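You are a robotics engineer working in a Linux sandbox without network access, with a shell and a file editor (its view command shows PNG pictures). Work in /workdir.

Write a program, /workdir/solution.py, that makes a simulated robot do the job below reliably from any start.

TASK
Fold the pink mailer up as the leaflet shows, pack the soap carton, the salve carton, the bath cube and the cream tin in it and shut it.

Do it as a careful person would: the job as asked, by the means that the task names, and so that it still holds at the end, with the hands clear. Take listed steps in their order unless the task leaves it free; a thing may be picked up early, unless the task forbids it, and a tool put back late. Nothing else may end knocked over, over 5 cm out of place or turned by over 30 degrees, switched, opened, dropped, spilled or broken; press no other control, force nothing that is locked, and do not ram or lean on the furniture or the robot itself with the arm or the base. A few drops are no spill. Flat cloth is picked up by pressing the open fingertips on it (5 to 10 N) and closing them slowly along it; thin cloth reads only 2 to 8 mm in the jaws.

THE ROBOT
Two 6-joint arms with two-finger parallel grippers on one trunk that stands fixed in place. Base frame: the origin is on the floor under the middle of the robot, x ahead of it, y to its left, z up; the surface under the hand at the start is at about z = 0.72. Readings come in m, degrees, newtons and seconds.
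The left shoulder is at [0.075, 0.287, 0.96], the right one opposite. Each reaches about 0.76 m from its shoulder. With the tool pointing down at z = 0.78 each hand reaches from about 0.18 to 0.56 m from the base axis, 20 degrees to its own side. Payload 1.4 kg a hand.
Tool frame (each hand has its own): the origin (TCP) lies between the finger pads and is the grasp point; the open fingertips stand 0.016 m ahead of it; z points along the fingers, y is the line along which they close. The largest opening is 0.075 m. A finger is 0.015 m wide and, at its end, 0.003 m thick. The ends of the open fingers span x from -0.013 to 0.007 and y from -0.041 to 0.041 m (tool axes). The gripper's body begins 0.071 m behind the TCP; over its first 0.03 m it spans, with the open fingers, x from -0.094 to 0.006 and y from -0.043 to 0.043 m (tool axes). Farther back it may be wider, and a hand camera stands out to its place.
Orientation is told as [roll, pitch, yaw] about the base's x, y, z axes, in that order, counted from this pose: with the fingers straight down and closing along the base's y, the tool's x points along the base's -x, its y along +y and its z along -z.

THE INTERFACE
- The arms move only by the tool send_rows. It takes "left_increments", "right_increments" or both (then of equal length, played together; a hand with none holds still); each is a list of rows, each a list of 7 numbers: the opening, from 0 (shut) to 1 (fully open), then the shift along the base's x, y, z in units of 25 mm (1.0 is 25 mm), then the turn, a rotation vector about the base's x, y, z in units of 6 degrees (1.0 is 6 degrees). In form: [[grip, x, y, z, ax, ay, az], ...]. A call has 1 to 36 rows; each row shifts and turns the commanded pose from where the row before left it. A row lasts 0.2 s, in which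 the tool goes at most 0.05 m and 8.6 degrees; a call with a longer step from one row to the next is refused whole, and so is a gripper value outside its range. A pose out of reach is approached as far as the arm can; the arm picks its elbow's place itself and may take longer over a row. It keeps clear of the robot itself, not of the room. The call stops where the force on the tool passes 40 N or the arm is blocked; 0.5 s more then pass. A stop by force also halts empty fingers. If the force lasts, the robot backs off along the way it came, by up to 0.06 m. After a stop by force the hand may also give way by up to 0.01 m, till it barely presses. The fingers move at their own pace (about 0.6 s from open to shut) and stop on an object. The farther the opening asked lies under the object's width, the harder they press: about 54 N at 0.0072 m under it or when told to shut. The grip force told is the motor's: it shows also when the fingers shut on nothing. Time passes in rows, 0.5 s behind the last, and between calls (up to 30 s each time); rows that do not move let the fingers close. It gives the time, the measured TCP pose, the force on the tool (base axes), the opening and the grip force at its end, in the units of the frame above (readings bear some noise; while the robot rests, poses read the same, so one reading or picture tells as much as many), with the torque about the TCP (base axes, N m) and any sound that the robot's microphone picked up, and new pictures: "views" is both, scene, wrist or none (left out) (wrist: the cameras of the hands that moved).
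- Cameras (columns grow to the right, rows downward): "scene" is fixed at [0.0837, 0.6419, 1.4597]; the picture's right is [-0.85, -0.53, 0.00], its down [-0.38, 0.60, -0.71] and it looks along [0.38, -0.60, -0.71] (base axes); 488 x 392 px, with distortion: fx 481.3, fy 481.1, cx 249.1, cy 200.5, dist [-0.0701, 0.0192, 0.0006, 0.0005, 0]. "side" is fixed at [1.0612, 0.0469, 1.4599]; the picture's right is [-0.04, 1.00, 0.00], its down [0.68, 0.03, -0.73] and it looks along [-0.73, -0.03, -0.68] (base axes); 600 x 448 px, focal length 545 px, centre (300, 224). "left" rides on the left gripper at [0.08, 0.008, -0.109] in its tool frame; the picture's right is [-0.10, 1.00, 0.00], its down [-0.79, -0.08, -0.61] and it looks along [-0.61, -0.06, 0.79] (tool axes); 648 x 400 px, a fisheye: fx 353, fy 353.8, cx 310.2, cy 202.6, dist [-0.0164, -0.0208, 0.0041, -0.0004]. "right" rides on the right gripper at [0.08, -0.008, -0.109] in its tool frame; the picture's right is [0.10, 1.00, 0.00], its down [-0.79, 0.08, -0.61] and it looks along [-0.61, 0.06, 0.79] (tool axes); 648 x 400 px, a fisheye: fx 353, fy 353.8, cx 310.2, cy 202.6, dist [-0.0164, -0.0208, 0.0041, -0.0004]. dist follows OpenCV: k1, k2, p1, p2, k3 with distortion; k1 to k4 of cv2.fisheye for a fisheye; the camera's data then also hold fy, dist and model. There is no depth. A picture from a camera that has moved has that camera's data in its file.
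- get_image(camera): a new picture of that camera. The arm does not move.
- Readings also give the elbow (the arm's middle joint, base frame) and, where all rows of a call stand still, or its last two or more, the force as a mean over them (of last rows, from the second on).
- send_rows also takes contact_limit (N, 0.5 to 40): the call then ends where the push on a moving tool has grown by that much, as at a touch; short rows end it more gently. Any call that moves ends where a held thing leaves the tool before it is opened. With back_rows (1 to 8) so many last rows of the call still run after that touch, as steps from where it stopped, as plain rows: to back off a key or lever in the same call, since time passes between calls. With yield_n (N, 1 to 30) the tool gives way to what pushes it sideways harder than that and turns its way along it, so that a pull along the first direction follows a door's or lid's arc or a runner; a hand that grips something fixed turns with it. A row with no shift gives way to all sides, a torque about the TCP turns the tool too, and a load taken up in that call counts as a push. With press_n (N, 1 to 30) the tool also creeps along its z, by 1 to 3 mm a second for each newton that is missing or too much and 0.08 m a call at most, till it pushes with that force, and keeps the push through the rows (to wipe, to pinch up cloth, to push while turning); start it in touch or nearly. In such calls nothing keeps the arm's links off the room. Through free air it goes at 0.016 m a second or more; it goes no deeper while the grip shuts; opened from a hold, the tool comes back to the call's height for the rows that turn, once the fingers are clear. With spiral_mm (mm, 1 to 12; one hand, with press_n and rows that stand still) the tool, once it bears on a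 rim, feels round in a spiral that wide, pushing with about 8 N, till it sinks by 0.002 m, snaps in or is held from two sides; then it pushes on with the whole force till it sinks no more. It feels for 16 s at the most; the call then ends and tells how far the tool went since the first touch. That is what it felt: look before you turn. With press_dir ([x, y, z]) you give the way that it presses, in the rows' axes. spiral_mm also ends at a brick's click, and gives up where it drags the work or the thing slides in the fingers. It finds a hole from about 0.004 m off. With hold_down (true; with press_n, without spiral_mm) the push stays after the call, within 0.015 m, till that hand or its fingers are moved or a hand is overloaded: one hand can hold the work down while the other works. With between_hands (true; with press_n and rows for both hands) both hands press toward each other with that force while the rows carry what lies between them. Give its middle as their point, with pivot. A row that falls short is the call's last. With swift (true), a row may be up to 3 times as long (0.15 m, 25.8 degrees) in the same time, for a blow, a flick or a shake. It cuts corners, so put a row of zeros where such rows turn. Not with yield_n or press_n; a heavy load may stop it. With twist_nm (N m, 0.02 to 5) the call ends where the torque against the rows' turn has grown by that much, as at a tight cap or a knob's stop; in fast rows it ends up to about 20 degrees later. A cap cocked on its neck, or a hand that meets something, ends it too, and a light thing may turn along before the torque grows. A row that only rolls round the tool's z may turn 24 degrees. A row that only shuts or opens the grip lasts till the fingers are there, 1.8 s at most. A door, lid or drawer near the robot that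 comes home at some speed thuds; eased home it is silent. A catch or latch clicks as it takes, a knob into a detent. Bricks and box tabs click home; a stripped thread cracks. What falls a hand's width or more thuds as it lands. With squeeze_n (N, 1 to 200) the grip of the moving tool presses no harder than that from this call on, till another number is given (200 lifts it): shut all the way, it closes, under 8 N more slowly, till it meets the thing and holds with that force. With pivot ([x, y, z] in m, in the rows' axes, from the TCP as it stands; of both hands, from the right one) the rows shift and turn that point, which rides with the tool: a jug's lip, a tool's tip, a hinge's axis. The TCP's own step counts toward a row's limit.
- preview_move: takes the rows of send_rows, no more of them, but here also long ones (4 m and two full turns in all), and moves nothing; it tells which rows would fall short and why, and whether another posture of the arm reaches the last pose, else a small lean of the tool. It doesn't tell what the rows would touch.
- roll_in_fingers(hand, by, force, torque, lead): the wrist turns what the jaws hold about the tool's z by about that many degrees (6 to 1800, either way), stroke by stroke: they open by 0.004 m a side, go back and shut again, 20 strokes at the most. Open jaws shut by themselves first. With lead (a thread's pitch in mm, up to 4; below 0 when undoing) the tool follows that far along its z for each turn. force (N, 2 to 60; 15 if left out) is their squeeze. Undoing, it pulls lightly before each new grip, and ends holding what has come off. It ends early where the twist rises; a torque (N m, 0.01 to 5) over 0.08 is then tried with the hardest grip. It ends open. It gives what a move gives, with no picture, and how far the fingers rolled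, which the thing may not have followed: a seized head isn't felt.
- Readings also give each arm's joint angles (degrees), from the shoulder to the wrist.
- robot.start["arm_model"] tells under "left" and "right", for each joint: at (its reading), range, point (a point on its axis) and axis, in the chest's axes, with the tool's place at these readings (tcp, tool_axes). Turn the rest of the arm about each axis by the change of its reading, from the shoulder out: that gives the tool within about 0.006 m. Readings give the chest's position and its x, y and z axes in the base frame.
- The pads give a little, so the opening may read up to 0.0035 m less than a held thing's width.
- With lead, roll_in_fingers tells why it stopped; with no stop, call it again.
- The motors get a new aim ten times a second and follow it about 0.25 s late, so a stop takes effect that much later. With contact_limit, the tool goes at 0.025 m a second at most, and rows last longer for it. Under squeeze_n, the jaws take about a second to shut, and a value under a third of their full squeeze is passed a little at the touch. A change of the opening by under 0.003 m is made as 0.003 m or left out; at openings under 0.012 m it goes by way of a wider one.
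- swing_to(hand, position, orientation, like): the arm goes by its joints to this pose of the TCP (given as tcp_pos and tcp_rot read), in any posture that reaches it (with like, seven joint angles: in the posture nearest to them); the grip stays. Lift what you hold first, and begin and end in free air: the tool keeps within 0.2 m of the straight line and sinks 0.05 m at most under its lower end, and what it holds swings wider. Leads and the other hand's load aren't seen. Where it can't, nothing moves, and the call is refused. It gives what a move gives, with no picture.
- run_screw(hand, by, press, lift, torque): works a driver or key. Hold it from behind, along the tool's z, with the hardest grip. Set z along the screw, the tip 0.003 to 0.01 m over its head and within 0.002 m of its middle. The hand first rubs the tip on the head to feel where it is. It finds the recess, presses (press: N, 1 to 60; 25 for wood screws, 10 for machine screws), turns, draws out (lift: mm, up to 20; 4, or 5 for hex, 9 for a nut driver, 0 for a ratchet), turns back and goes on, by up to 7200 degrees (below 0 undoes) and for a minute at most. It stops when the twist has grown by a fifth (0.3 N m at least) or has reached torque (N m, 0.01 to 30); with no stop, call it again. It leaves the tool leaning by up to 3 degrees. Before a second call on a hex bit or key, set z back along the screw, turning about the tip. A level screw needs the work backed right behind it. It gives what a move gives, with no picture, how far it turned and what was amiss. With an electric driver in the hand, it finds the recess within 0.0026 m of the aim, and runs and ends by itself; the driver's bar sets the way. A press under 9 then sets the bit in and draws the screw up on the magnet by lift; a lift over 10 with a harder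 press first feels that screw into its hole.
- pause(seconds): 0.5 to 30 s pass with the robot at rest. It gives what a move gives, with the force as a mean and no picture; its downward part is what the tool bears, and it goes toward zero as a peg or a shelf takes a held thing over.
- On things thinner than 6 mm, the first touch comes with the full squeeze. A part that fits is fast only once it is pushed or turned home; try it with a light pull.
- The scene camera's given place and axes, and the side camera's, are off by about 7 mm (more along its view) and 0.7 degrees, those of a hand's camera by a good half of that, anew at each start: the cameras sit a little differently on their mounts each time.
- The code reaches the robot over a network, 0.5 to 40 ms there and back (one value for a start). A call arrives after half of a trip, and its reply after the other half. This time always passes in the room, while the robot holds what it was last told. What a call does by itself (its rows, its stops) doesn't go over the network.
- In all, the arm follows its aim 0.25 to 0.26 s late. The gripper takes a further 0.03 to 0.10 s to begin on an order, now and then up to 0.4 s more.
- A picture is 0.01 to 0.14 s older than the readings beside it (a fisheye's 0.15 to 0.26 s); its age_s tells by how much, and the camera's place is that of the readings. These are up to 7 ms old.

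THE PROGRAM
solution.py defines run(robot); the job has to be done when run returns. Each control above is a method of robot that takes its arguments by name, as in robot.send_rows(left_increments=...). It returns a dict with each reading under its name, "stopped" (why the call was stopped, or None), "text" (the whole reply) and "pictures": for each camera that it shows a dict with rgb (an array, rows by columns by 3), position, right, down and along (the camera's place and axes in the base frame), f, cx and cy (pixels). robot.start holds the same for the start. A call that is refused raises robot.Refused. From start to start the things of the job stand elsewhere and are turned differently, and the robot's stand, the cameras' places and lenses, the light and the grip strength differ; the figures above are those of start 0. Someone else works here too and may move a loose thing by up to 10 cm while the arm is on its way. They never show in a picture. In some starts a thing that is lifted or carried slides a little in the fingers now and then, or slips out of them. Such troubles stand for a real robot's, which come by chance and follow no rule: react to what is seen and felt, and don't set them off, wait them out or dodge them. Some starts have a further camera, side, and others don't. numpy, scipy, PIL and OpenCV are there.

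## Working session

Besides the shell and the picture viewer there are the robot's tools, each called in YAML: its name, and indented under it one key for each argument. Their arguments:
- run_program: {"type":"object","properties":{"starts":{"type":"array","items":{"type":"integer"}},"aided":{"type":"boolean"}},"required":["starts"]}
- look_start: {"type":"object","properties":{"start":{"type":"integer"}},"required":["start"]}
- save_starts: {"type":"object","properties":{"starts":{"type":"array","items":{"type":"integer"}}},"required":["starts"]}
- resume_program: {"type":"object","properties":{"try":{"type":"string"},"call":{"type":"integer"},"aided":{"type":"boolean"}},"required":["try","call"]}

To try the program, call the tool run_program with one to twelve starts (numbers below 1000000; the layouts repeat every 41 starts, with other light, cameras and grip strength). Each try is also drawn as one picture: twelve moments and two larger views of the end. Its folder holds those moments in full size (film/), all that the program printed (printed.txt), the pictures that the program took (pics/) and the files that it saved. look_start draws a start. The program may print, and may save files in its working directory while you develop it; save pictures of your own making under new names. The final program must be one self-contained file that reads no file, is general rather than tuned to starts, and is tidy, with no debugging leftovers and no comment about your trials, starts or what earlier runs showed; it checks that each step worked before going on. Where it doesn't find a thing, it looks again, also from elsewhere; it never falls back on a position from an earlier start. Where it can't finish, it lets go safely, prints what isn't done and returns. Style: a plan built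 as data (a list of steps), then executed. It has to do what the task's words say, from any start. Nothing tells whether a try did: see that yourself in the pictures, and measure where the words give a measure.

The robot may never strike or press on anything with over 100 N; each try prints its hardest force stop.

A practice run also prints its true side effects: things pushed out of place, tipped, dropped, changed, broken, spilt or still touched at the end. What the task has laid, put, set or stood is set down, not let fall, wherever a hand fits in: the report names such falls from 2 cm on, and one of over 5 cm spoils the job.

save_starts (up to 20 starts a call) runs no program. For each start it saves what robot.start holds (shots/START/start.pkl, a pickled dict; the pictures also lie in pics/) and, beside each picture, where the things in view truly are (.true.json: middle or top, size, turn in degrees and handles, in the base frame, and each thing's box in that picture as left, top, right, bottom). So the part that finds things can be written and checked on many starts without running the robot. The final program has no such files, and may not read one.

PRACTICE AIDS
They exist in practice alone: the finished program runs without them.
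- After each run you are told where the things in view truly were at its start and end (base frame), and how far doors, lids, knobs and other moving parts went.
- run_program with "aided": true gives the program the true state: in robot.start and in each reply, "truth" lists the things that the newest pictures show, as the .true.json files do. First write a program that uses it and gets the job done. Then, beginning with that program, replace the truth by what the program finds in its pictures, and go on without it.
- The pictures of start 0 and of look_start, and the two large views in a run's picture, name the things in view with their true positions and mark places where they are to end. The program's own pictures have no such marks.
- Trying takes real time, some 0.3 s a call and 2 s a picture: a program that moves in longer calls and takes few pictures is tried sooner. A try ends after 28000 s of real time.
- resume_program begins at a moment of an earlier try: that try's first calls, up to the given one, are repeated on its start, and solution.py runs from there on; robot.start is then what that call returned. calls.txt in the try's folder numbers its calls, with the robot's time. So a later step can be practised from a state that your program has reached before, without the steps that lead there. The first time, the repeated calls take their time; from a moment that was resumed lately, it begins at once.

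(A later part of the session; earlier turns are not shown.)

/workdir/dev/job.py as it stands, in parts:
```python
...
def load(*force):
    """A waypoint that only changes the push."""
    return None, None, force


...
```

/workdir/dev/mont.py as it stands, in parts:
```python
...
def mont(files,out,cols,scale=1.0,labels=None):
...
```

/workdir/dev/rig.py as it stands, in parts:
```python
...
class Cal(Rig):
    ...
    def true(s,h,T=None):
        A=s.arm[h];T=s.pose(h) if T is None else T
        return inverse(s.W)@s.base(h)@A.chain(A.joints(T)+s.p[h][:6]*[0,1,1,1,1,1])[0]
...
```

```bash
cd /workdir/dev; cat sight.py calib.py; cat ../solution.py
```

```text
from things import *

# ---------------------------------------------------------------- seeing
# Colours are told by red = log(R / G), blue = log(B / G) and the brightest channel.

COLOURS = {
    'mailer': (lambda r, b, light: (r > 0.11) & (b > -0.1 - 0.15 * r) & (b < 0.1) & (light > np.where(r > 0.33, 48, 75)), (1, -1, 0)),
    'mat': (lambda r, b, light: (r < -0.04) & (b < -0.06) & (b > -0.31) & (light > 30), None),
    'soap carton': (lambda r, b, light: (r < 0.03) & (r > -0.3) & (b < -0.33) & (light > 50), (0.6, 0.6, -1)),
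    'salve carton': (lambda r, b, light: (r > 0.03) & (b < -0.3 - 0.7 * r) & (light > 80), (1, 0, -0.8)),
    'bath cube': (lambda r, b, light: (r > 0.05) & (b > 0.11) & (light > 70), (0.3, -1, 0.8)),
    'cream tin': (lambda r, b, light: (r < 0.02) & (b > 0.05) & (light > 70), (0, -0.4, 1)),
}
GOODS = tuple(COLOURS)[2:]


class View:
    """A picture, its camera's pose in the world and how well that is known (mm, degrees)."""

    def __init__(self, picture, pose, doubt, balls=(), hand=None):
        self.picture, self.pose, self.doubt, self.hand = picture, pose, doubt, hand
        self.grain = 1.25 * max(pose[2, 3], 150) / picture['f']
        self.rgb = picture['rgb'].astype(np.float32)
        soft = cv2.GaussianBlur(self.rgb, (0, 0), 0.8)
        logs, light = np.log(soft + 6), soft.max(-1)
        self.masks = {name: test(logs[..., 0] - logs[..., 1], logs[..., 2] - logs[..., 1], light)
                      for name, (test, _) in COLOURS.items()}
        robot = (light < 85).astype(np.uint8)
        for *centre, radius in balls:
            far = np.linalg.norm(centre - pose[:3, 3])
            if (centre - pose[:3, 3]) @ pose[:3, 2] > 0.4 * far:
                cv2.circle(robot, self.pixels(centre).astype(int).tolist(), int(picture['f'] * (radius + 14) / far), 1, -1)
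        self.robot, self.glare, self.known = robot > 0, soft.min(-1) > 200, {}

    def corrected(self, by):
        view = copy.copy(self)
        view.pose = shifted(self.pose, by)
        return view

    def pixels(self, points):
        return project(self.picture, self.pose, points)

    def evidence(self, name):
        """1 where a thing shows, -1 where it does not, 0 where something may hide it."""
        if name not in self.known:
            hidden = self.robot & ~self.masks['mat']
            hidden |= self.glare if name in GOODS else np.any([self.masks[other] for other in GOODS], 0)
            self.known[name] = np.where(self.masks[name], 1, np.where(hidden, 0, -1)).astype(np.float32)
        return self.known[name]

    def draw(self, thing):
        mask = np.zeros(self.rgb.shape[:2], np.uint8)
        form = thing.form
        corners = np.round(16 * self.pixels(thing.place(form.loops, form.loop_part))).astype(np.int32)
        for loop in np.split(corners, form.loop_ends):
            cv2.fillPoly(mask, [loop], 255, shift=4)
        return mask

    def agreement(self, thing):
        """The areas (square mm) in the thing's outline that show it, and that show something else."""
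        inside = self.evidence(thing.name)[self.draw(thing) > 0]
        return self.grain ** 2 * np.array([np.count_nonzero(inside > 0), np.count_nonzero(inside < 0)])

    def match_edges(self, thing, reach):
        """The rim points on the thing's outline, its normals there, and the pixels where the picture has that edge."""
        form = thing.form
        rim = thing.place(form.rim, form.rim_part)
        spots = self.pixels(rim)
        along = unit(self.pixels(thing.place(form.rim + form.along, form.rim_part)) - spots)
        normals = np.c_[along[:, 1], -along[:, 0]]
        ahead, behind, far_ahead, far_behind = sample(
            self.draw(thing), spots + np.array([1.5, -1.5, 4, -4])[:, None, None] * normals, 128)
        normals[ahead > behind] *= -1
        twins = self.pixels(thing.place(form.rim + np.outer(form.across, Z), form.rim_part))
        keep = np.flatnonzero((np.minimum(ahead, behind) < 60) & (np.maximum(ahead, behind) > 200)
                              & (np.minimum(far_ahead, far_behind) < 30) & (((twins - spots) * normals).sum(1) <= 0))
        if not len(keep):
            return keep, rim[keep], normals[keep], spots[keep]
        steps = np.arange(-reach - 3, reach + 3.1, 0.5)
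        line = spots[keep, None] + steps[:, None] * normals[keep, None]
        signal = sample(self.rgb @ np.array(COLOURS[thing.name][1], np.float32), line)
        shows = sample(self.evidence(thing.name), line)
        drop = np.where((shows[:, :-12] > 0.5) & (shows[:, 12:] < -0.5), signal[:, 4:-8] - signal[:, 8:-4], 0)
        steps, rows = steps[6:-6], np.arange(len(keep))
        best = (np.minimum(drop, 0.2 * drop + 24) / (1 + (steps / reach) ** 2)).argmax(1)
        window = np.clip(best[:, None] + np.arange(-3, 4), 0, len(steps) - 1)
        weights = np.maximum(drop[rows[:, None], window] - 0.5 * drop[rows, best][:, None], 0) + 1e-9
        found = spots[keep] + ((weights * steps[window]).sum(1) / weights.sum(1))[:, None] * normals[keep]
        strong = drop[rows, best] > 10
        return keep[strong], rim[keep[strong]], normals[keep[strong]], found[strong]

    def equations(self, thing, reach):
        """How far the outline is off at each edge point, and how that changes with the thing and with the camera."""
        reach = max(3, round(reach / self.grain))
        index, points, normals, found = self.match_edges(thing, reach)
        spots, form = self.pixels(points), thing.form
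        slope = np.stack([((self.pixels(points + 0.1 * axis) - spots) * normals).sum(1) / 0.1 for axis in (X, Y, Z)], 1)

        def turning(centre):
            return np.radians(np.cross(points - centre, slope))

        columns = [slope[:, 0], slope[:, 1], turning(thing.pose[:3, 3])[:, 2]]
        for number, crease in enumerate(form.creases):
            (_, point, axis, _), pose = form.parts[crease], thing.part_poses[number + 1]
            columns.append(turning(carry(pose, (*point, CARD / 2))) @ pose[:3, :3] @ axis
                           * form.carries[form.rim_part[index], number])
        misses = ((found - spots) * normals).sum(1)
        weights = 0.7 / np.sqrt(1 + (5 * misses / reach) ** 2) / max(1.0, reach / 8)
        return (weights[:, None] * np.stack(columns, 1), -weights[:, None] * np.c_[slope, turning(self.pose[:3, 3])],
                weights * misses)


def shifted(pose, six):
    """A pose moved along and turned about the world's axes, round its own origin."""
    return frame(turn(six[3:]) @ pose[:3, :3], pose[:3, 3] + six[:3])


def fit(thing, views, doubt, reaches):
    """Fits a thing's outline to the pictures, within the doubts on its x, y, yaw and creases and on the cameras.

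    Gives the thing, each camera's correction, and the inverse covariance of all that.
    """
    count = len(doubt)
    prior = 1 / np.concatenate([doubt] + [np.repeat(view.doubt, 3) for view in views]) ** 2
    change, now = np.zeros(len(prior)), thing
    for reach in reaches:
        normal, pull = np.diag(prior), -prior * change
        for number, view in enumerate(views):
            own = np.r_[:count, count + 6 * number:count + 6 * number + 6]
            by_thing, by_camera, misses = view.corrected(change[own[count:]]).equations(now, reach)
            slopes = np.c_[by_thing, by_camera]
            normal[np.ix_(own, own)] += slopes.T @ slopes
            pull[own] += slopes.T @ misses
        change += np.linalg.solve(normal, pull)
        now = thing.changed(shifted(thing.pose, np.r_[change[:2], 0, 0, 0, change[2]]),
                            {name: thing.angles[name] + by for name, by in zip(thing.form.creases, change[3:count])})
    return now, change[count:].reshape(-1, 6), normal


def agreement(thing, views):
    return sum(view.agreement(thing) for view in views)


def merit(thing, views):
    return agreement(thing, views) @ [1, -1] / len(views)


CELL = 5.0
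GROUND = np.stack(np.meshgrid(np.arange(100, 900, CELL), np.arange(-650, 650, CELL), indexing='ij'), -1)


def from_above(views, image, height):
    """Each view's image laid out on the level plane at that height."""
    plane = np.dstack([GROUND, np.full(GROUND.shape[:2], height)])
    return np.array([sample(image(view), view.pixels(plane)) for view in views])


def search(thing, views, yaws, allowed=1.0):
    """The thing at the place on the table where the pictures show most of it."""
    local = carry(inverse(thing.pose), thing.points)
    base = thing.pose[2, 3]
    levels = np.round(local[:, 2] / 20) * 20
    layers = {level: from_above(views, lambda view: view.evidence(thing.name), base + level).sum(0)
              for level in np.unique(levels)}
    if thing.name in GOODS:
        layers = {level: layer - 0.7 * cv2.blur(layer, (19, 19)) for level, layer in layers.items()}
    half, best = int(np.hypot(*local[:, :2].T).max() / CELL) + 1, []
    for yaw in yaws:
        cells = np.round(carry(on_table(0, 0, yaw), local)[:, :2] / CELL).astype(int) + half
        score = 0
        for level, layer in layers.items():
            kernel = np.zeros((2 * half + 1, 2 * half + 1), np.float32)
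            np.add.at(kernel, tuple(cells[levels == level].T), 1)
            score = score + cv2.filter2D(layer, -1, kernel, borderType=cv2.BORDER_CONSTANT)
        score = np.where(allowed, score, -1e9)
        best.append((score.max(), yaw, *GROUND[np.unravel_index(score.argmax(), score.shape)]))
    _, yaw, x, y = max(best)
    return thing.changed(on_table(x, y, yaw, base))


def near(point, radius):
    return np.linalg.norm(GROUND - point[:2], axis=-1) < radius


def try_angles(thing, views, creases):
    """The thing with these creases bent as suits the pictures best; in doubt they stay."""
    for crease in creases:
        options = [thing] + [thing.changed(angles={crease: angle}) for angle in range(-10, 131, 10)]
        thing = max(options, key=lambda option: merit(option, views) - 60 * (option is not options[0])
                    - abs(option.angles[crease] - options[0].angles[crease]))
    return thing


def follow(expected, views, loose=()):
    """Fits the mailer near where it is expected, or anywhere if it is not there. Gives it and the cameras' corrections."""
    doubt = [12, 12, 5] + [25 if crease in loose else 3 for crease in BLANK.creases]

    def settle(guess, rounds):
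        guess = fit(guess, views, np.minimum(doubt, 12), (20, 14, 10))[0]
        for _ in range(rounds):
            guess = try_angles(guess, views, loose)
        guess = guess.changed(angles={name: angle for name, angle in expected.angles.items() if name not in loose})
        return fit(guess, views, doubt, (14, 10, 7, 5, 4, 3, 3))[:2]

    found = settle(expected, 1)
    right, wrong = agreement(found[0], views)
    if wrong > 0.06 * right:
        yaws = yaw_of(expected.pose) + np.arange(-60, 61, 5)
        guesses = search(expected, views, yaws, near(expected.pose[:3, 3], 150)), try_angles(expected, views, loose)
        best = max((settle(guess, 2) for guess in guesses), key=lambda result: merit(result[0], views))
        if merit(best[0], views) > merit(found[0], views) + 0.02 * right / len(views):
            return best
    return found


SIZES = {'soap carton': (62, 42, 20), 'salve carton': (68, 22, 20), 'bath cube': (36, 36, 22), 'cream tin': (44, 0, 19)}
FORMS = {name: solid(*size) for name, size in SIZES.items()}


def find_item(item, views, allowed):
    """The item where the pictures show it within that part of the table, or None."""
    round_ = not SIZES[item.name][1]
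    item = search(item, views, [0] if round_ else range(0, 180, 10), allowed)
    item, corrections, _ = fit(item, views, [10, 10, 0.01 if round_ else 15], (10, 7, 5, 4, 3, 3))
    areas = np.array([view.corrected(by).agreement(item) for view, by in zip(views, corrections)])
    shown = (areas[:, 0] > 250) & (areas[:, 0] > areas[:, 1])
    missed = (areas[:, 1] > 500) & (areas[:, 1] > 4 * areas[:, 0])
    return item if shown.sum() > missed.sum() else None


def map_table(views, blank):
    """The mat's near edge, where the free room behind the blank ends, and the mat's right and left edge."""
    mat = from_above(views, lambda view: view.masks['mat'].astype(np.float32), 0).sum(0) > 0.5
    free = mat.astype(np.uint8)
    for x, y in np.round((blank.points[:, :2] - GROUND[0, 0]) / CELL).astype(int):
        cv2.circle(free, (int(y), int(x)), 3, 1, -1)
    labels = cv2.connectedComponents(cv2.morphologyEx(free, cv2.MORPH_OPEN, np.ones((5, 5))))[1]
    row, column = np.round((blank.pose[:2, 3] - GROUND[0, 0]) / CELL).astype(int)
    free = labels == labels[row, column]
    xs, ys, mat = GROUND[:, 0, 0], GROUND[0, :, 1], mat & free
    begins = np.percentile(xs[mat.argmax(0)][mat.any(0)], 30)
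    right, left = ys[mat.sum(0) > 20][[0, -1]]
    free = cv2.morphologyEx(free.astype(np.uint8), cv2.MORPH_CLOSE, np.ones((15, 15)))
    free[-1] = 0
    ends = xs[row + free[row:].argmin(0)][np.abs(ys - blank.pose[1, 3]) < 160]
    return begins, np.percentile(ends, 25), right, left
from sight import *
from body import *
from scipy.optimize import least_squares

# ---------------------------------------------------------------- calibration

ERROR_DOUBTS = np.repeat([3.0, 3.0, 3.0, 0.5, 6.0, 1.5], 3)
POSTURE_DOUBTS = np.repeat([0.9, 0.25], 3)
WIDE, NARROW = (40, 30, 20, 12, 8, 5, 4, 3), (12, 8, 5, 4, 3)


def locate_camera(view, blank):
    """The camera's pose as the flat blank tells it, and the covariance of that; None if the blank does not fit."""
    _, (correction,), normal = fit(blank, [view], np.full(3 + len(BLANK.creases), 1e-3), WIDE)
    found = view.corrected(correction)
    right, wrong = found.agreement(blank)
    if right < 15000 or wrong > 0.05 * right or len(found.match_edges(blank, 3)[0]) < 70:
        return None
    return found.pose, np.linalg.inv(normal[-6:, -6:])


def calibrate(hands, sightings):
    """Sets the hands' errors from (hand or None, joints or given pose, located pose, covariance) of each picture.

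    Gives the motion that brings the blank and the located cameras to their true places, and the typical miss.
    """
    weights = [np.linalg.cholesky(np.linalg.inv(covariance + np.diag(POSTURE_DOUBTS ** 2 * (1 if hand else 25)))).T
               for hand, _, _, covariance in sightings]

    def misses(numbers):
        for hand, errors in zip(hands, numbers[3:].reshape(2, -1)):
            hand.set_errors(errors)
        motion, found = on_table(*numbers[:3]), []
        for (hand, reading, located, _), weight in zip(sightings, weights):
            told, seen = hand.pose_at(reading) @ hand.camera if hand else reading, motion @ located
            found.append(weight @ np.r_[(told - seen)[:3, 3], turn_of(told[:3, :3] @ seen[:3, :3].T)])
        found = np.array(found)
        return np.r_[(found / (1 + (found ** 2).sum(1, keepdims=True) / 30) ** 0.25).ravel(),
                     numbers[3:] / np.tile(ERROR_DOUBTS, 2)]

    numbers = least_squares(misses, np.r_[0, 0, 0, hands[0].errors, hands[1].errors], max_nfev=12, x_scale=1.0).x
    return on_table(*numbers[:3]), np.median(np.abs(misses(numbers)[:6 * len(sightings)]))
import sys; sys.path.insert(0,'/workdir/dev')
from harness import *
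run=session(resume=('088_start3',6),stop=6,peek=5,within=('roll_in','gather'),attempts=1)
```

```bash
cd /workdir; cat runs/089_start3/out.txt | cut -c1-200; ls runs/089_start3 runs/089_start3/pics | head -60; ls dev/old
```

```text
[6] call 337 t 665 real 0: fold the right side wall (right)
  341 look r at [424.  -4. -91.] moved [ 0.9 -0.1  0. ] ERR [0.3 0.  0. ] | RFear 85~90 Rinner 14~13 RBear 80~88 front 76~77 back 69~69 LFear 82~86 Linner 13~13 LBear 79~88
  350 look r at [424.  -4. -91.] moved [ 0.5 -0.9 -0.1] ERR [-0.6 -0.9 -0.1] Router 42(42)
  354 look l at [425.  -3. -91.] moved [1.7 1.  0.2] ERR [1.1 0.2 0.1]
    355 gather:172 5/9 l [72.7  1.4 61.5] w 74.2 RFear 89 Rinner 16 Router 42 RBear 80 front 78 back 68 LFear 83 Linner 13 LBear 79
    357 gather:172 9/9 l [74.2  5.2 59.3] w 74.2 front 83 back 64
    359 gather:173 5/11 l [73.5  2.1 53.9] w 42.6 back 82 LBear 77
    361 gather:173 10/11 l [73.8  1.7 47. ] w 20.4 front 89 back 92
    363 gather:173 11/11 l [73.8  1.7 47. ] w 20.4
    366 roll_in:191 5/34 r [179.  -15.6  67.9] w 59.9 Router 52
    368 roll_in:191 10/34 r [152.2 -15.8  83.3] w 59.9 Rtop 2 Router 68
    370 roll_in:191 15/34 r [119.5 -18.5  78.7] w 59.9 Rinner 26 Rtop 7 Router 84 RBear 89 Rwing -4
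    372 roll_in:191 20/34 r [100.9 -19.4  69.5] w 59.9 Rinner 49 Rtop 16 Router 88
    374 roll_in:191 25/34 r [ 92.8 -19.5  46.4] w 59.9 Rinner 99
    376 roll_in:191 30/34 r [ 94.5 -21.1  18.7] w 47.3 Rinner 136 LBear 79
    378 roll_in:191 34/34 r [ 90.3 -23.5   4.3] w 35.8 Rinner 139 Rtop 14 Router 90
    380 roll_in:192 5/9 r [ 98.  -23.3   5.2] w 10.6 N 15 BOX [ 2.  1. -1.] Rinner 125 Rtop 52
    382 roll_in:192 9/9 r [ 99.  -23.5   5.3] w 8.7 N 47 Rinner 123 Rtop 57
    384 roll_in:199 2/2 r [ 96.4 -24.3   6.5] w 12.9 Rtop 54
    386 roll_in:200 4/4 r [ 97.8 -24.8   6.3] w 8.7 N 26 Rtop 57
    388 roll_in:202 5/5 r [ 98.3 -26.1   4.2] w 8.7 N 26 LFear 85
    390 roll_in:202 4/4 r [ 98.6 -26.9   3.2] w 8.7 N 26 Rinner 120 Rtop 60
    392 roll_in:202 4/4 r [100.9 -30.4   0.7] w 8.7 N 26
    394 roll_in:204 5/8 r [ 98.8 -24.4   4.8] w 8.7 N 26
    396 roll_in:204 8/8 r [ 96.5 -23.6   6.7] w 23.8 Rinner 117 Rtop 53
    398 roll_in:205 5/8 r [ 93.8 -30.2  64.5] w 23.8 Rinner 84 Rtop 50 Rwing -1 LBear 82
    400 roll_in:205 8/8 r [ 93.2 -21.5  72.5] w 0.0 N 35
    402 roll_in:206 5/10 r [ 90.9 -24.6  58.4] w 0.0 N 35 Rtop 40 Router 78
    404 roll_in:206 10/10 r [ 91.5 -26.4  56.5] w 0.0 N 35 Rinner 92 Rtop 34
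    406 roll_in:207 5/6 r [ 89.4 -23.9  58.5] w 0.0 N 35
    408 roll_in:207 6/6 r [ 93.7 -29.2  85.1] w 0.0 N 35 RFear 86 Rinner 76 Router 52
  416 look lr at [425.  -4. -91.] moved [ 0.7 -0.3 -0.2] ERR [-0.1  1.3  0.9] Router 50(52) | Rinner 75~90 Rtop 33~90 front 82~83 back 78~80
fold the right side wall: the right outer is at 50 degrees
  420 look lr at [424.  -4. -91.] moved [-0.7 -0.2 -0.1] ERR [-0.9  1.1  0.8] Router 68(52)
STOPPED could not fold the right side wall
end [6] call 420 t 756 real 177 cpu 6 pics 44
runs/089_start3:
calls.txt
film
film.png
log.pkl
looks
out.txt
pics
printed.txt
solution.py
state_06.pkl

runs/089_start3/pics:
382_side.json
382_side.png
384_right.json
384_right.png
385_scene.json
385_scene.png
386_side.json
386_side.png
393_right.json
393_right.png
394_scene.json
394_scene.png
395_side.json
395_side.png
397_left.json
397_left.png
398_scene.json
398_scene.png
399_side.json
399_side.png
401_side.json
401_side.png
403_side.json
403_side.png
405_side.json
405_side.png
407_side.json
407_side.png
409_side.json
409_side.png
412_side.json
412_side.png
414_side.json
414_side.png
416_side.json
416_side.png
418_side.json
418_side.png
420_side.json
420_side.png
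422_side.json
422_side.png
424_side.json
424_side.png
426_side.json
426_side.png
428_side.json
body.py
geo.py
kin.py
model.py
```

```bash
cd /workdir; grep -l "click" runs/*/printed.txt runs/*/out.txt 2>/dev/null; ls start0/pics; python3 -c "
import json
d=json.load(open('shots/3/pics/000_side.true.json'))
for t in d['things']: print(t)
" | cut -c1-330
```

```text
runs/066_start37/printed.txt
runs/073_start37/printed.txt
runs/074_start37/printed.txt
000_left.json
000_left.png
000_right.json
000_right.png
000_scene.json
000_scene.png
000_side.json
000_side.png
{'name': 'pink mailer', 'centre': [0.449, 0.122, 0.721], 'size': [0.196, 0.108, 0.003], 'yaw': -95.0, 'tilt': 0, 'foot_top_z': [0.72, 0.723], 'box': [229, 229, 313, 317]}
{'name': 'soap carton', 'centre': [0.391, 0.396, 0.73], 'size': [0.062, 0.042, 0.02], 'yaw': -108.0, 'tilt': 0, 'foot_top_z': [0.72, 0.74], 'box': [230, 376, 264, 414]}
{'name': 'pink mailer inside', 'top': [0.453, 0.121, 0.723], 'size': [0.152, 0.081], 'yaw': -95.0}
{'name': 'salve carton', 'centre': [0.347, -0.232, 0.73], 'size': [0.068, 0.022, 0.02], 'yaw': -91.0, 'tilt': 0, 'foot_top_z': [0.72, 0.74], 'box': [350, 155, 366, 179]}
{'name': 'bath cube', 'centre': [0.456, 0.406, 0.731], 'size': [0.036, 0.036, 0.022], 'yaw': -93.0, 'tilt': 0, 'foot_top_z': [0.72, 0.742], 'box': [201, 377, 229, 406]}
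{'name': 'cream tin', 'centre': [0.476, -0.248, 0.729], 'size': [0.044, 0.044, 0.019], 'yaw': -112.0, 'tilt': 0, 'foot_top_z': [0.72, 0.739], 'box': [304, 143, 321, 159]}
{'name': 'pink mailer right front ear', 'centre': [0.356, 0.011, 0.721], 'handles': [[0.359, -0.007, 0.721]], 'moves': 'turns', 'axis': [-1.0, 0.09, 0.0], 'pivot': [0.357, 0.035, 0.721], 'now': -0.0, 'shut_open': [90.0, 0.0], 'box': [314, 230, 338, 254]}
{'name': 'pink mailer right inner wall', 'centre': [0.431, -0.069, 0.721], 'handles': [[0.429, -0.09, 0.721]], 'moves': 'turns', 'axis': [-1.0, 0.09, 0.0], 'pivot': [0.434, -0.041, 0.721], 'now': 0.0, 'shut_open': [90.0, 0.0], 'box': [284, 193, 330, 223]}
{'name': 'pink mailer right wall top', 'centre': [0.434, -0.037, 0.721], 'moves': 'turns', 'axis': [-1.0, 0.09, 0.0], 'pivot': [0.434, -0.034, 0.721], 'now': 0.0, 'shut_open': [90.0, 0.0], 'box': [282, 209, 323, 225]}
{'name': 'pink mailer right outer wall', 'centre': [0.437, -0.005, 0.721], 'moves': 'turns', 'axis': [-1.0, 0.09, 0.0], 'pivot': [0.44, 0.024, 0.721], 'now': -0.0, 'shut_open': [90.0, 0.0], 'box': [270, 211, 323, 244]}
{'name': 'pink mailer right back ear', 'centre': [0.519, -0.004, 0.721], 'handles': [[0.513, -0.022, 0.721]], 'moves': 'turns', 'axis': [-1.0, 0.09, 0.0], 'pivot': [0.523, 0.019, 0.721], 'now': 0.0, 'shut_open': [90.0, 0.0], 'box': [249, 209, 277, 229]}
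{'name': 'pink mailer front wall', 'centre': [0.367, 0.13, 0.721], 'moves': 'turns', 'axis': [0.09, 1.0, 0.0], 'pivot': [0.395, 0.127, 0.721], 'now': 0.0, 'shut_open': [90.0, 0.0], 'box': [276, 245, 336, 327]}
{'name': 'pink mailer back wall', 'centre': [0.532, 0.114, 0.721], 'moves': 'turns', 'axis': [-0.09, -1.0, 0.0], 'pivot': [0.503, 0.117, 0.721], 'now': -0.0, 'shut_open': [90.0, 0.0], 'box': [206, 222, 269, 297]}
{'name': 'pink mailer right lid wing', 'centre': [0.603, -0.002, 0.721], 'handles': [[0.612, -0.022, 0.721]], 'moves': 'turns', 'axis': [-1.0, 0.09, 0.0], 'pivot': [0.603, 0.02, 0.721], 'now': 0.0, 'shut_open': [90.0, 0.0], 'box': [210, 199, 247, 224]}
{'name': 'pink mailer left front ear', 'centre': [0.379, 0.248, 0.721], 'handles': [[0.384, 0.265, 0.721]], 'moves': 'turns', 'axis': [1.0, -0.09, 0.0], 'pivot': [0.375, 0.224, 0.721], 'now': -0.0, 'shut_open': [90.0, 0.0], 'box': [268, 316, 301, 344]}
{'name': 'pink mailer lid', 'centre': [0.613, 0.106, 0.721], 'moves': 'turns', 'axis': [-0.09, -1.0, 0.0], 'pivot': [0.56, 0.111, 0.721], 'now': -0.0, 'shut_open': [90.0, 0.0], 'box': [167, 210, 246, 284]}
```

```bash
cd /workdir; for r in 066 073 074; do echo == $r; tail -n +1 runs/${r}_start37/printed.txt | cut -c1-230 | grep -n -B28 -A8 click | head -75; done
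```

```text
== 066
1-195 f4 r [ 98.8 -15.7  63.7] off [  4.3 -10.7   0.7] w 0.6
2:  !! 195 heard click, click
3-    196 at [ 1.  -0.1] 0 z0.721 t0 {'topR': 80.5, 'innerR': 98.7}
4-197 f8 r [ 98.8 -16.1  63.4] off [  4.3 -11.1   0.4] w 0.6
5-    198 at [ 1.  -0.1] 0 z0.721 t0 {}
6-199 f14 r [ 99.1 -17.   62.5] off [  4.6 -12.   -0.5] w 0.6
7-    200 at [ 1.  -0.1] 0 z0.721 t0 {'topR': 85.2, 'innerR': 94.0}
8-201 f20 r [ 99.4 -18.3  61. ] off [  4.9 -13.3  -2. ] w 0.6
9-    202 at [ 1.  -0.1] 0 z0.721 t0 {'topR': 88.6, 'innerR': 91.8}
10-203  r [ 96.7 -21.4  87. ] off [ 0.7 -1.4  2. ] w 0.6
== 073
1-168 shut r [ 93.4 -17.4   9.8] off [-1.6  0.6  1.3] w 20.3
2-    169 at [ 2.  -0.1] 0 z0.722 t0 {'innerR': 87.6, 'topR': 80.3}
3-9.6
4-170 ease r [ 91.4 -18.3  10.2] off [-3.6 -0.3  1.6] w 23.5
5-171 hard r [ 96.6 -18.4  10.4] off [ 1.6 -0.4  1.7] w 8.5
6-    172 at [2.1 0.9] 0 z0.722 t0 {'innerR': 109.0, 'topR': 71.2}
7-50.4
8-173 ease r [ 95.6 -17.   10.9] off [0.6 1.  1.9] w 13.4
9-    174 at [2.1 0.9] 0 z0.721 t0 {'topR': 69.6}
10-175 light r [ 96.8 -17.4  10.7] off [1.8 0.6 2. ] w 8.8
11-    176 at [2.1 0.9] 0 z0.722 t0 {}
12-17.8
13-177 f8 r [ 98.1 -17.8  10.1] off [2.6 0.2 3.4] w 8.8
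14-    178 at [2.1 0.9] 0 z0.721 t0 {}
15-17.6
16-179 f14 r [ 98.9 -18.1   9.3] off [ 3.4 -0.1  3.2] w 8.8
17-    180 at [2.1 0.9] 0 z0.721 t0 {'innerR': 106.4, 'topR': 73.8}
18-18.5
19-181 f20 r [ 99.3 -19.1   7.8] off [ 3.8 -1.1  2.3] w 9.0
20:  !! 181 heard click, click
21-    182 at [2.1 0.9] 0 z0.721 t0 {'innerR': 100.2, 'topR': 80.2}
22-18.4
23-183 open r [ 96.9 -18.2   9.2] off [ 1.9 -0.2  1.7] w 24.2
24-    184 at [2.1 0.9] 0 z0.721 t0 {}
25-real 39 sim 410.3
== 074
1-186 press r [ 93.2 -20.3  61. ] off [-0.8 -2.3 -1. ] w 0.0
2-    188 at [2.1 0.9] 0 z0.721 t0 {'topR': 92.8, 'innerR': 86.5}
3-    190 at [2.1 0.9] 0 z0.721 t0 {}
4-195 in l [200.1  -2.1  18.4] off [-0.3 -1.1 -0.4] w 35.5
5-196 raise l [ 63.4  -3.  113.2] off [ 1.  -0.7 -2.1] w 35.5
6-    197 at [-0.1 -1. ] 0 z0.721 t0 {'innerL': 26.8, 'topL': 8.4, 'outerL': 87.3}
7-198 off l [183.5  -2.1 113.3] off [-0.3 -0.3 -0.6] w 35.5
8-200 roll l [ 90.2 -18.6   6.8] off [ 1.2 -0.6 -1.2] w 36.1
9-    201 at [-0.1 -1. ] 0 z0.721 t0 {'front earL': 89.4, 'innerL': 62.2, 'outerL': 89.0, 'topL': 98.1, 'back earL': 89.4}
10-202 shut l [ 94.5 -17.5   7.1] off [-0.5  0.5 -1.9] w 8.8
11-204 light l [ 93.9 -17.7   8.3] off [-1.1  0.3 -0.7] w 9.2
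12-6.6
13-205 f10 l [ 94.7 -18.9   6. ] off [ 0.7 -0.9 -0.7] w 9.2
14:  !! 205 heard click, click
15-206 open l [ 95.8 -18.3   7.1] off [ 0.8 -0.3 -0.4] w 24.3
16-    207 at [ 0.9 -1.1] 0 z0.721 t0 {'innerL': 99.4, 'topL': 79.8}
17-209 press l [ 94.  -21.6  59. ] off [-0.  -3.6 -3. ] w 0.0
18-    211 at [ 0.9 -1.1] 0 z0.721 t0 {'topL': 87.5, 'innerL': 91.8}
19-    215 at [ 0.9 -1.1] 0 z0.721 t0 {}
20-real 131 sim 467.8
```

```bash
cd /workdir; cat runs/074_start37/solution.py | cut -c1-220; cat dev/mont.py
```

```text
import sys; sys.path.insert(0,'/workdir/dev')
from lab import *
@session(73,184)
def run(B):
    B.s=1;seat(B);ungather(B)
    B.s=-1;B.ang('right',adopt=True);clasp(B)
    fork_raise(B,None);roll(B)
    unclasp(B);B.ang('side','left','right',adopt=True)
import sys,cv2,numpy as np
def mont(files,out,cols,scale=1.0,labels=None):
    ims=[]
    for i,f in enumerate(files):
        im=cv2.imread(f) if isinstance(f,str) else f
        im=cv2.resize(im,None,fx=scale,fy=scale,interpolation=cv2.INTER_AREA if scale<1 else cv2.INTER_CUBIC)
        l=labels[i] if labels else (f.replace('/pics','')[-28:] if isinstance(f,str) else '')
        cv2.putText(im,l,(3,12),0,0.4,(0,255,255),1)
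        ims.append(im)
    h=max(i.shape[0] for i in ims);w=max(i.shape[1] for i in ims)
    R=(len(ims)+cols-1)//cols
    M=np.zeros((R*h,cols*w,3),np.uint8)
    for k,i in enumerate(ims): M[k//cols*h:k//cols*h+i.shape[0],k%cols*w:k%cols*w+i.shape[1]]=i
    cv2.imwrite(out,M)
if __name__=='__main__':
    mont(sys.argv[4:],sys.argv[1],int(sys.argv[2]),float(sys.argv[3]))
```

```bash
cd /workdir; grep -n -A32 "^def roll" dev/lab.py | cut -c1-220; grep -n -A16 "^def seat" dev/lab.py | cut -c1-220; for r in 071 072 073; do echo == $r; head -30 runs/${r}_start37/printed.txt | cut -c1-200; done
```

```text
200:def roll(B,o0=40,N=40):
201-    w=60;v=0;lv=-30;tip=lambda w:(0,w/2,0)
202-    B.travel(B.own,at(chain(o0,1,16,42,v,16),mo(0,42,-20),tip(w)),w);dry(B)
203-    path=[]
204-    for o,t,i,lu,w,d,f in ((o0+2,1,17,42,60,3,0),(68,8,22,35,60,3,0),(80,20,35,35,60,2,0),(80,40,48,18,60,1,1),(80,55,60,12,60,0,1.5),(82,68,72,6,54,0,1.5),(85,80,80,0,40,0,1)):
205-        P=panel_poses({'outerR':o,'topR':t,'innerR':i})['innerR']
206-        path.append((at(chain(o,t,i,42,v,d),mo(0,lu,lv),tip(w)),w,P[:3,2]*f))
207-    B.go('roll',own=path,speed=7);B.ang(B.own.name)
208-    B.go('shut',own=[(at([96,v,17],mo(0,0,lv)),0,[0,0,0])],wait=5,squeeze_n=N);B.ang(B.own.name)
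209-    B.go('open',own=[(at([96,v,16],mo(0,0,lv)),12),(at([96,v,16.5],mo(0,0,lv)),24)],wait=2,squeeze_n=200);B.ang(B.own.name);dry(B,outerR=90,topR=90,innerR=90)
210-    O=mo(0,0,lv);B.go(own=[at([96,-25,75],O),(at([95,-15,75],O),0)],speed=12,say=False)
211-    B.go('press',own=[at([94.5,-10,62],O),(None,None,[0,0,-16])],wait=2,speed=5)
212-    B.go(own=[(None,None,[0,0,0]),at([96,-25,85],O)],say=False);B.ang(B.own.name)
213-def clasp(B,F=6,v=-12):
214-    O=mo(0,0,-28);B.travel(B.oth,at([-95,v-20,80],O),30)
215-    B.go(oth=[at([-95,v,40],O),(at([-95,v,39],O),0)],wait=3,speed=10,squeeze_n=20,say=False);B.go(oth=[(None,None,[0,0,-F])],say=False)
216-def unclasp(B,v=-12):
217-    O=mo(0,0,-28);B.go(oth=[(None,None,[0,0,0]),(at([-95,v,40],O),30),at([-95,v-22,82],O)],squeeze_n=200,say=False,speed=12)
218-def gather(B,F=13):
219-    O=mo(-90,44,0);tip=(-22,0,-18);f=push([0,0,-F],O,tip);B.s*=-1
220-    B.travel(B.own,at([99,0,78],O,tip),74)
221-    B.go('on',own=[at([99,0,60],O,tip),(None,None,f)],speed=6,wait=1,say=False)
222-    B.go('gather',own=[(at([98,0,56],O,tip),48,f),(at([97,0,49],O,tip),22,f)],speed=1.2,wait=1);B.ang(B.own.name);B.s*=-1
223-    B.A.update(front=89,back=90)
224-def ungather(B):
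225-    B.s*=-1;B.go(own=[(None,None,[0,0,0]),frame(origin=[10,0,35])@B.at(B.own)],say=False);B.s*=-1
226:def roll(B,o0=40,N=200):
227-    w=60;v=-18;lv=-22;tip=lambda w:(0,w/2,0)
228-    B.travel(B.own,at(chain(o0,1,16,42,v,16),mo(0,42,-20),tip(w)),w);dry(B)
229-    path=[]
230-    for o,t,i,lu,w,d,f in ((o0+2,1,17,42,60,3,0),(68,8,22,35,60,3,0),(80,20,35,35,60,2,0),(80,40,48,18,60,1,1),(80,55,60,12,60,0,1.5),(82,68,72,6,54,0,1.5)):
231-        P=panel_poses({'outerR':o,'topR':t,'innerR':i})['innerR']
232-        path.append((at(chain(o,t,i,42,v,d),mo(0,lu,lv),tip(w)),w,P[:3,2]*f))
233-        if B.dry: B.go(own=path[-1:]);dry(B,t,outerR=o,topR=t,innerR=i)
234-    B.go('roll',own=path[-1 if B.dry else 0:]+[(at([93,v,14],mo(0,0,lv)),44,[1.5,0,-2]),(at([89,v,7],mo(0,0,lv)),36,[1.5,0,-2.5])],speed=7,wait=1);B.ang(B.own.name);dry(B,outerR=90,topR=95,innerR=60)
235-    B.go('shut',own=[(at([92,v,7],mo(0,0,lv)),18,[0,0,-1]),(at([95,v,7.5],mo(0,3,lv)),0,[0,0,0])],wait=3,speed=1.5,squeeze_n=N);B.ang(B.own.name)
236-    for k in range(3):
237-        if B.own.width<11.5: break
238-        B.go('wiggle',own=[at([95,v,7.5],mo(0,a,lv)) for a in (8,-4,8,0)],wait=1,speed=3);B.ang(B.own.name)
239-    if B.own.width>11.5: raise Trouble('not shut')
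240-    B.go('open',own=[(at([95,v,7],mo(0,0,lv)),12),(at([95,v,7.5],mo(0,0,lv)),24)],wait=2,squeeze_n=200);B.ang(B.own.name);dry(B,outerR=90,topR=90,innerR=90)
241-    O=mo(0,0,lv);B.go(own=[at([96,v-12,75],O),(at([95,v,75],O),0)],speed=12,say=False)
242-    B.go('press',own=[at([94,v,62],O),(None,None,[0,0,-16])],wait=2,speed=5)
243-    B.go(own=[(None,None,[0,0,0]),at([96,v-10,85],O)],say=False);B.ang(B.own.name)
244:def roll(B,o0=40):
245-    w=60;v=-18;lv=-22;tip=lambda w:(0,w/2,0);O=mo(0,0,lv);n=B.own.name;S='R' if B.s>0 else 'L'
246-    B.A.update({'outer'+S:o0,'top'+S:1,'inner'+S:16})
247-    B.travel(B.own,at(chain(o0,1,16,42,v,16),mo(0,42,-20),tip(w)),w);dry(B)
248-    path=[]
249-    for o,t,i,lu,w,d,f in ((o0+2,1,17,42,60,3,0),(68,8,22,35,60,3,0),(80,20,35,35,60,2,0),(80,40,48,18,60,1,1),(80,55,60,12,60,0,1.5),(82,68,72,6,54,0,1.5)):
250-        P=panel_poses({'outerR':o,'topR':t,'innerR':i})['innerR']
251-        path.append((at(chain(o,t,i,42,v,d),mo(0,lu,lv),tip(w)),w,P[:3,2]*f))
252-    B.go('roll',own=path+[(at([93,v,14],O),44,[1.5,0,-2]),(at([89,v,8],O),36,[1.5,0,-2.5])],speed=7,wait=1);B.ang(n);dry(B,outerR=90,topR=95,innerR=60)
253-    B.go('shut',own=[(at([92,v,8.5],O),18,[0,0,-1]),(at([95,v,9],mo(0,3,lv)),0,[0,0,0])],wait=3,speed=1.5,squeeze_n=200)
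254-    for k in range(3):
255-        if B.own.width<11.5: break
256-        B.go('wiggle',own=[at([95,v,9],mo(0,a,lv)) for a in (8,-4,8,0)],wait=1,speed=3);B.ang(n)
257-    if B.own.width>11.5: raise Trouble('not shut')
258-    w=B.own.width-.6
259-    B.go('ease',own=[(at([95,v,9.3],O),13)],wait=1,say=False);B.go('light',own=[(at([95,v,9],O),w)],wait=3);print(B.reply[n+'_grasp_force'])
260-    for f in (10,17,24):
261-        r=B.go(f'f{f}',own=[(at([94,v,8-f/8],O),None,[0,0,-f])],wait=2)
262-        if 'heard' in r: break
263-    B.go('open',own=[(at([95,v,6],O),None,[0,0,0]),(at([95,v,7.5],O),24)],wait=1);B.ang(n);dry(B,outerR=90,topR=90,innerR=90)
264-    seat(B)
265-def seat(B):
266-    v=-18;O=mo(0,0,-22);B.go(own=[at([96,v-12,75],O),(at([95,v,75],O),0)],speed=12,say=False)
267-    B.go('press',own=[at([94,v,62],O),(None,None,[0,0,-18])],wait=2,speed=5)
268-    B.go(own=[(None,None,[0,0,0]),at([96,v-10,85],O)],say=False);B.ang(B.own.name)
269-PACK={'soap carton':(42,20,180,-43,4,-8,28),'bath cube':(36,22,90,38,24,-8,37),'cream tin':(44,19,15,41,-19,0,22),'salve carton':(22,20,180,-1,4,-8,28)}
270-def pack(B,name,t):
271-    wd,ht,step,u,v,dv,lean=PACK[name];c=1000*np.array(t['centre'][:2]);h=B.left if c[1]>0 else B.right
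272-    G=at([0,dv,ht-9],mo(0,0,-lean));w=min(75,wd+18);tr=cKDTree(Mailer(B.M,B.A).points())
273-    opts=[frame(turn(Z*(t['yaw']+90+k)),[*c,0])@G for k in range(0,360,step)]
274-    P=max(opts,key=lambda P:min(h.margin(P),40,*([trunk_gap(h.shape(P,w))] if h.margin(P)>0 else [])));up=lambda P,z:frame(origin=Z*z)@P
275-    T=B.M@frame(origin=[u,v,2.7])@G;mv=lambda *p,**k:B.move({h:list(p)},**k);pts=Mailer(B.M,B.A).points()
276-    mv(*[(p,w) for p in B.find_way(h,up(P,45),w,pts)],speed=40)
265:def seat(B):
266-    v=-18;O=mo(0,0,-22);B.go(own=[at([96,v-12,75],O),(at([95,v,75],O),0)],speed=12,say=False)
267-    B.go('press',own=[at([94,v,62],O),(None,None,[0,0,-18])],wait=2,speed=5)
268-    B.go(own=[(None,None,[0,0,0]),at([96,v-10,85],O)],say=False);B.ang(B.own.name)
269-PACK={'soap carton':(42,20,180,-43,4,-8,28),'bath cube':(36,22,90,38,24,-8,37),'cream tin':(44,19,15,41,-19,0,22),'salve carton':(22,20,180,-1,4,-8,28)}
270-def pack(B,name,t):
271-    wd,ht,step,u,v,dv,lean=PACK[name];c=1000*np.array(t['centre'][:2]);h=B.left if c[1]>0 else B.right
272-    G=at([0,dv,ht-9],mo(0,0,-lean));w=min(75,wd+18);tr=cKDTree(Mailer(B.M,B.A).points())
273-    opts=[frame(turn(Z*(t['yaw']+90+k)),[*c,0])@G for k in range(0,360,step)]
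274-    P=max(opts,key=lambda P:min(h.margin(P),40,*([trunk_gap(h.shape(P,w))] if h.margin(P)>0 else [])));up=lambda P,z:frame(origin=Z*z)@P
275-    T=B.M@frame(origin=[u,v,2.7])@G;mv=lambda *p,**k:B.move({h:list(p)},**k);pts=Mailer(B.M,B.A).points()
276-    mv(*[(p,w) for p in B.find_way(h,up(P,45),w,pts)],speed=40)
277-    mv(P,speed=8,wait=1);mv((up(P,-.2),0),wait=5,squeeze_n=8);print(B.n,name,h.name,round(h.margin(P)),h.width,B.reply[h.name+'_grasp_force'],(h.pose-P)[:3,3])
278-    mv(up(P,70),speed=12);A=frame(origin=B.M[:3,:3]@[0,-12,72])@T
279-    mv(*[(p,0) for p in B.find_way(h,A,0,pts)],speed=30)
280-    mv(up(T,25),T,speed=8,wait=1);print(B.n,(inverse(B.M)@h.pose)[:3,3]-(inverse(B.M)@T)[:3,3]);B.clear()
281-    mv((up(T,.2),wd+4),wait=2,squeeze_n=200);mv(up(T,25),A,speed=12);B.ang(h.name)
== 071
166 roll r [ 91.1 -18.5   7.2] off [ 2.1 -0.5  0.2] w 36.1
    167 at [ 1.  -0.1] 0 z0.721 t0 {'front earR': 89.4, 'innerR': 62.3, 'outerR': 89.0, 'topR': 97.9, 'back earR': 89.4}
168 shut r [ 96.7 -17.7   7.6] off [1.7 0.3 0.1] w 8.8
    169 at [ 1.  -0.1] 0 z0.721 t0 {'innerR': 111.6, 'topR': 68.5}
170 open r [ 94.1 -15.1  12.3] off [-0.9  2.9  4.8] w 23.9
    171 at [ 1.  -0.1] 0 z0.721 t0 {'innerR': 108.7}
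173 press r [ 94.3 -20.3  63.7] off [ 0.3 -2.3  1.7] w 0.0
    175 at [ 1.  -0.1] 0 z0.721 t0 {}
    177 at [1.1 0.9] 0 z0.721 t0 {}
182 in l [200.1  -1.1  18.6] off [-0.3 -0.1 -0.1] w 35.5
183 raise l [ 62.8  -1.6 114.3] off [ 0.3  0.7 -1.1] w 35.5
    184 at [ 0.9 -2.1] 1 z0.721 t0 {'topR': 72.4, 'innerL': 27.1, 'topL': 8.6, 'outerL': 86.9, 'front earL': 88.9}
185 off l [183.9  -2.4 112.7] off [ 0.2 -0.7 -1.1] w 35.5
    186 at [ 0.9 -2.1] 1 z0.721 t0 {'innerL': 15.8, 'topL': 1.4, 'front': 82.4}
188 roll l [119.2 -21.2  25. ] off [30.2 -3.2 18. ] w 41.1
    189 at [ 0.9 -2.1] 1 z0.721 t0 {'front earL': 76.7, 'topL': 58.5, 'outerL': 43.3, 'innerL': 8.6}
190 shut l [120.8 -19.5  24.8] off [25.8 -1.5 17.3] w 41.1
    191 at [ 0.9 -2.1] 1 z0.721 t0 {'topR': 69.6, 'innerR': 110.5, 'outerL': 41.4}
192 wiggle l [118.7 -20.8  25.8] off [23.7 -2.8 18.3] w 39.3
    193 at [ 0.9 -2.1] 1 z0.721 t0 {'topR': 60.6, 'innerR': 119.0, 'outerL': 44.2}
194 wiggle l [118.3 -20.7  25.9] off [23.3 -2.7 18.4] w 38.5
    195 at [ 0.9 -2.1] 1 z0.721 t0 {}
196 wiggle l [117.9 -20.6  26.2] off [22.9 -2.6 18.7] w 38.1
    197 at [ 0.9 -2.1] 0 z0.721 t0 {}
TROUBLE 197 not shut
real 154 sim 452.1
== 072
170 f2 r [ 96.1 -18.7   7.4] off [ 0.6 -0.7  0.1] w 8.7
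    171 at [ 1.  -0.1] 0 z0.721 t0 {}
31.7
172 f8 r [ 96.5 -19.3   7.1] off [ 1.  -1.3  0.4] w 8.7
    173 at [ 1.  -0.1] 0 z0.721 t0 {}
31.8
174 f14 r [ 97.  -19.9   6.7] off [ 1.5 -1.9  0.6] w 8.7
    175 at [ 1.  -0.1] 0 z0.721 t0 {}
31.3
176 f20 r [ 97.8 -21.4   5.8] off [ 2.3 -3.4  0.3] w 8.7
    177 at [ 1.  -0.1] 0 z0.721 t0 {}
31.2
178 open r [ 95.2 -17.6   8.9] off [0.2 0.4 1.4] w 23.7
    179 at [ 1.  -0.1] 0 z0.721 t0 {'innerR': 106.0, 'topR': 73.0}
real 23 sim 405.5
== 073
168 shut r [ 93.4 -17.4   9.8] off [-1.6  0.6  1.3] w 20.3
    169 at [ 2.  -0.1] 0 z0.722 t0 {'innerR': 87.6, 'topR': 80.3}
9.6
170 ease r [ 91.4 -18.3  10.2] off [-3.6 -0.3  1.6] w 23.5
171 hard r [ 96.6 -18.4  10.4] off [ 1.6 -0.4  1.7] w 8.5
    172 at [2.1 0.9] 0 z0.722 t0 {'innerR': 109.0, 'topR': 71.2}
50.4
173 ease r [ 95.6 -17.   10.9] off [0.6 1.  1.9] w 13.4
    174 at [2.1 0.9] 0 z0.721 t0 {'topR': 69.6}
175 light r [ 96.8 -17.4  10.7] off [1.8 0.6 2. ] w 8.8
    176 at [2.1 0.9] 0 z0.722 t0 {}
17.8
177 f8 r [ 98.1 -17.8  10.1] off [2.6 0.2 3.4] w 8.8
    178 at [2.1 0.9] 0 z0.721 t0 {}
17.6
179 f14 r [ 98.9 -18.1   9.3] off [ 3.4 -0.1  3.2] w 8.8
    180 at [2.1 0.9] 0 z0.721 t0 {'innerR': 106.4, 'topR': 73.8}
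18.5
181 f20 r [ 99.3 -19.1   7.8] off [ 3.8 -1.1  2.3] w 9.0
  !! 181 heard click, click
    182 at [2.1 0.9] 0 z0.721 t0 {'innerR': 100.2, 'topR': 80.2}
18.4
183 open r [ 96.9 -18.2   9.2] off [ 1.9 -0.2  1.7] w 24.2
    184 at [2.1 0.9] 0 z0.721 t0 {}
real 39 sim 410.3
```

```bash
cd /workdir; python3 - <<'E'
import cv2,glob,sys
sys.path.insert(0,'dev')
from mont import mont
fs=sorted(glob.glob('runs/089_start3/pics/*_side.png'))
print([f[-12:-9] for f in fs])
sel=[f for f in fs if 412<=int(f[-12:-9])<=440]
ims=[cv2.imread(f)[190:340,230:380] for f in sel]
mont(ims,'/tmp/m.png',5,2.4,[f[-12:-9] for f in sel])
E
```

```text
['382', '386', '395', '399', '401', '403', '405', '407', '409', '412', '414', '416', '418', '420', '422', '424', '426', '428', '430', '432', '434', '436', '438', '440', '442', '444', '446', '449', '451', '453', '455', '462', '466']
```

```bash
cd /workdir; python3 - <<'E'
import cv2,glob,sys
sys.path.insert(0,'dev')
from mont import mont
fs=sorted(glob.glob('runs/089_start3/pics/*_side.png'))
sel=[f for f in fs if 409<=int(f[-12:-9])<=440]
ims=[cv2.imread(f)[130:290,150:370] for f in sel]
mont(ims,'/tmp/m.png',4,2.0,[f[-12:-9] for f in sel])
E
```

```text
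(no output)
```

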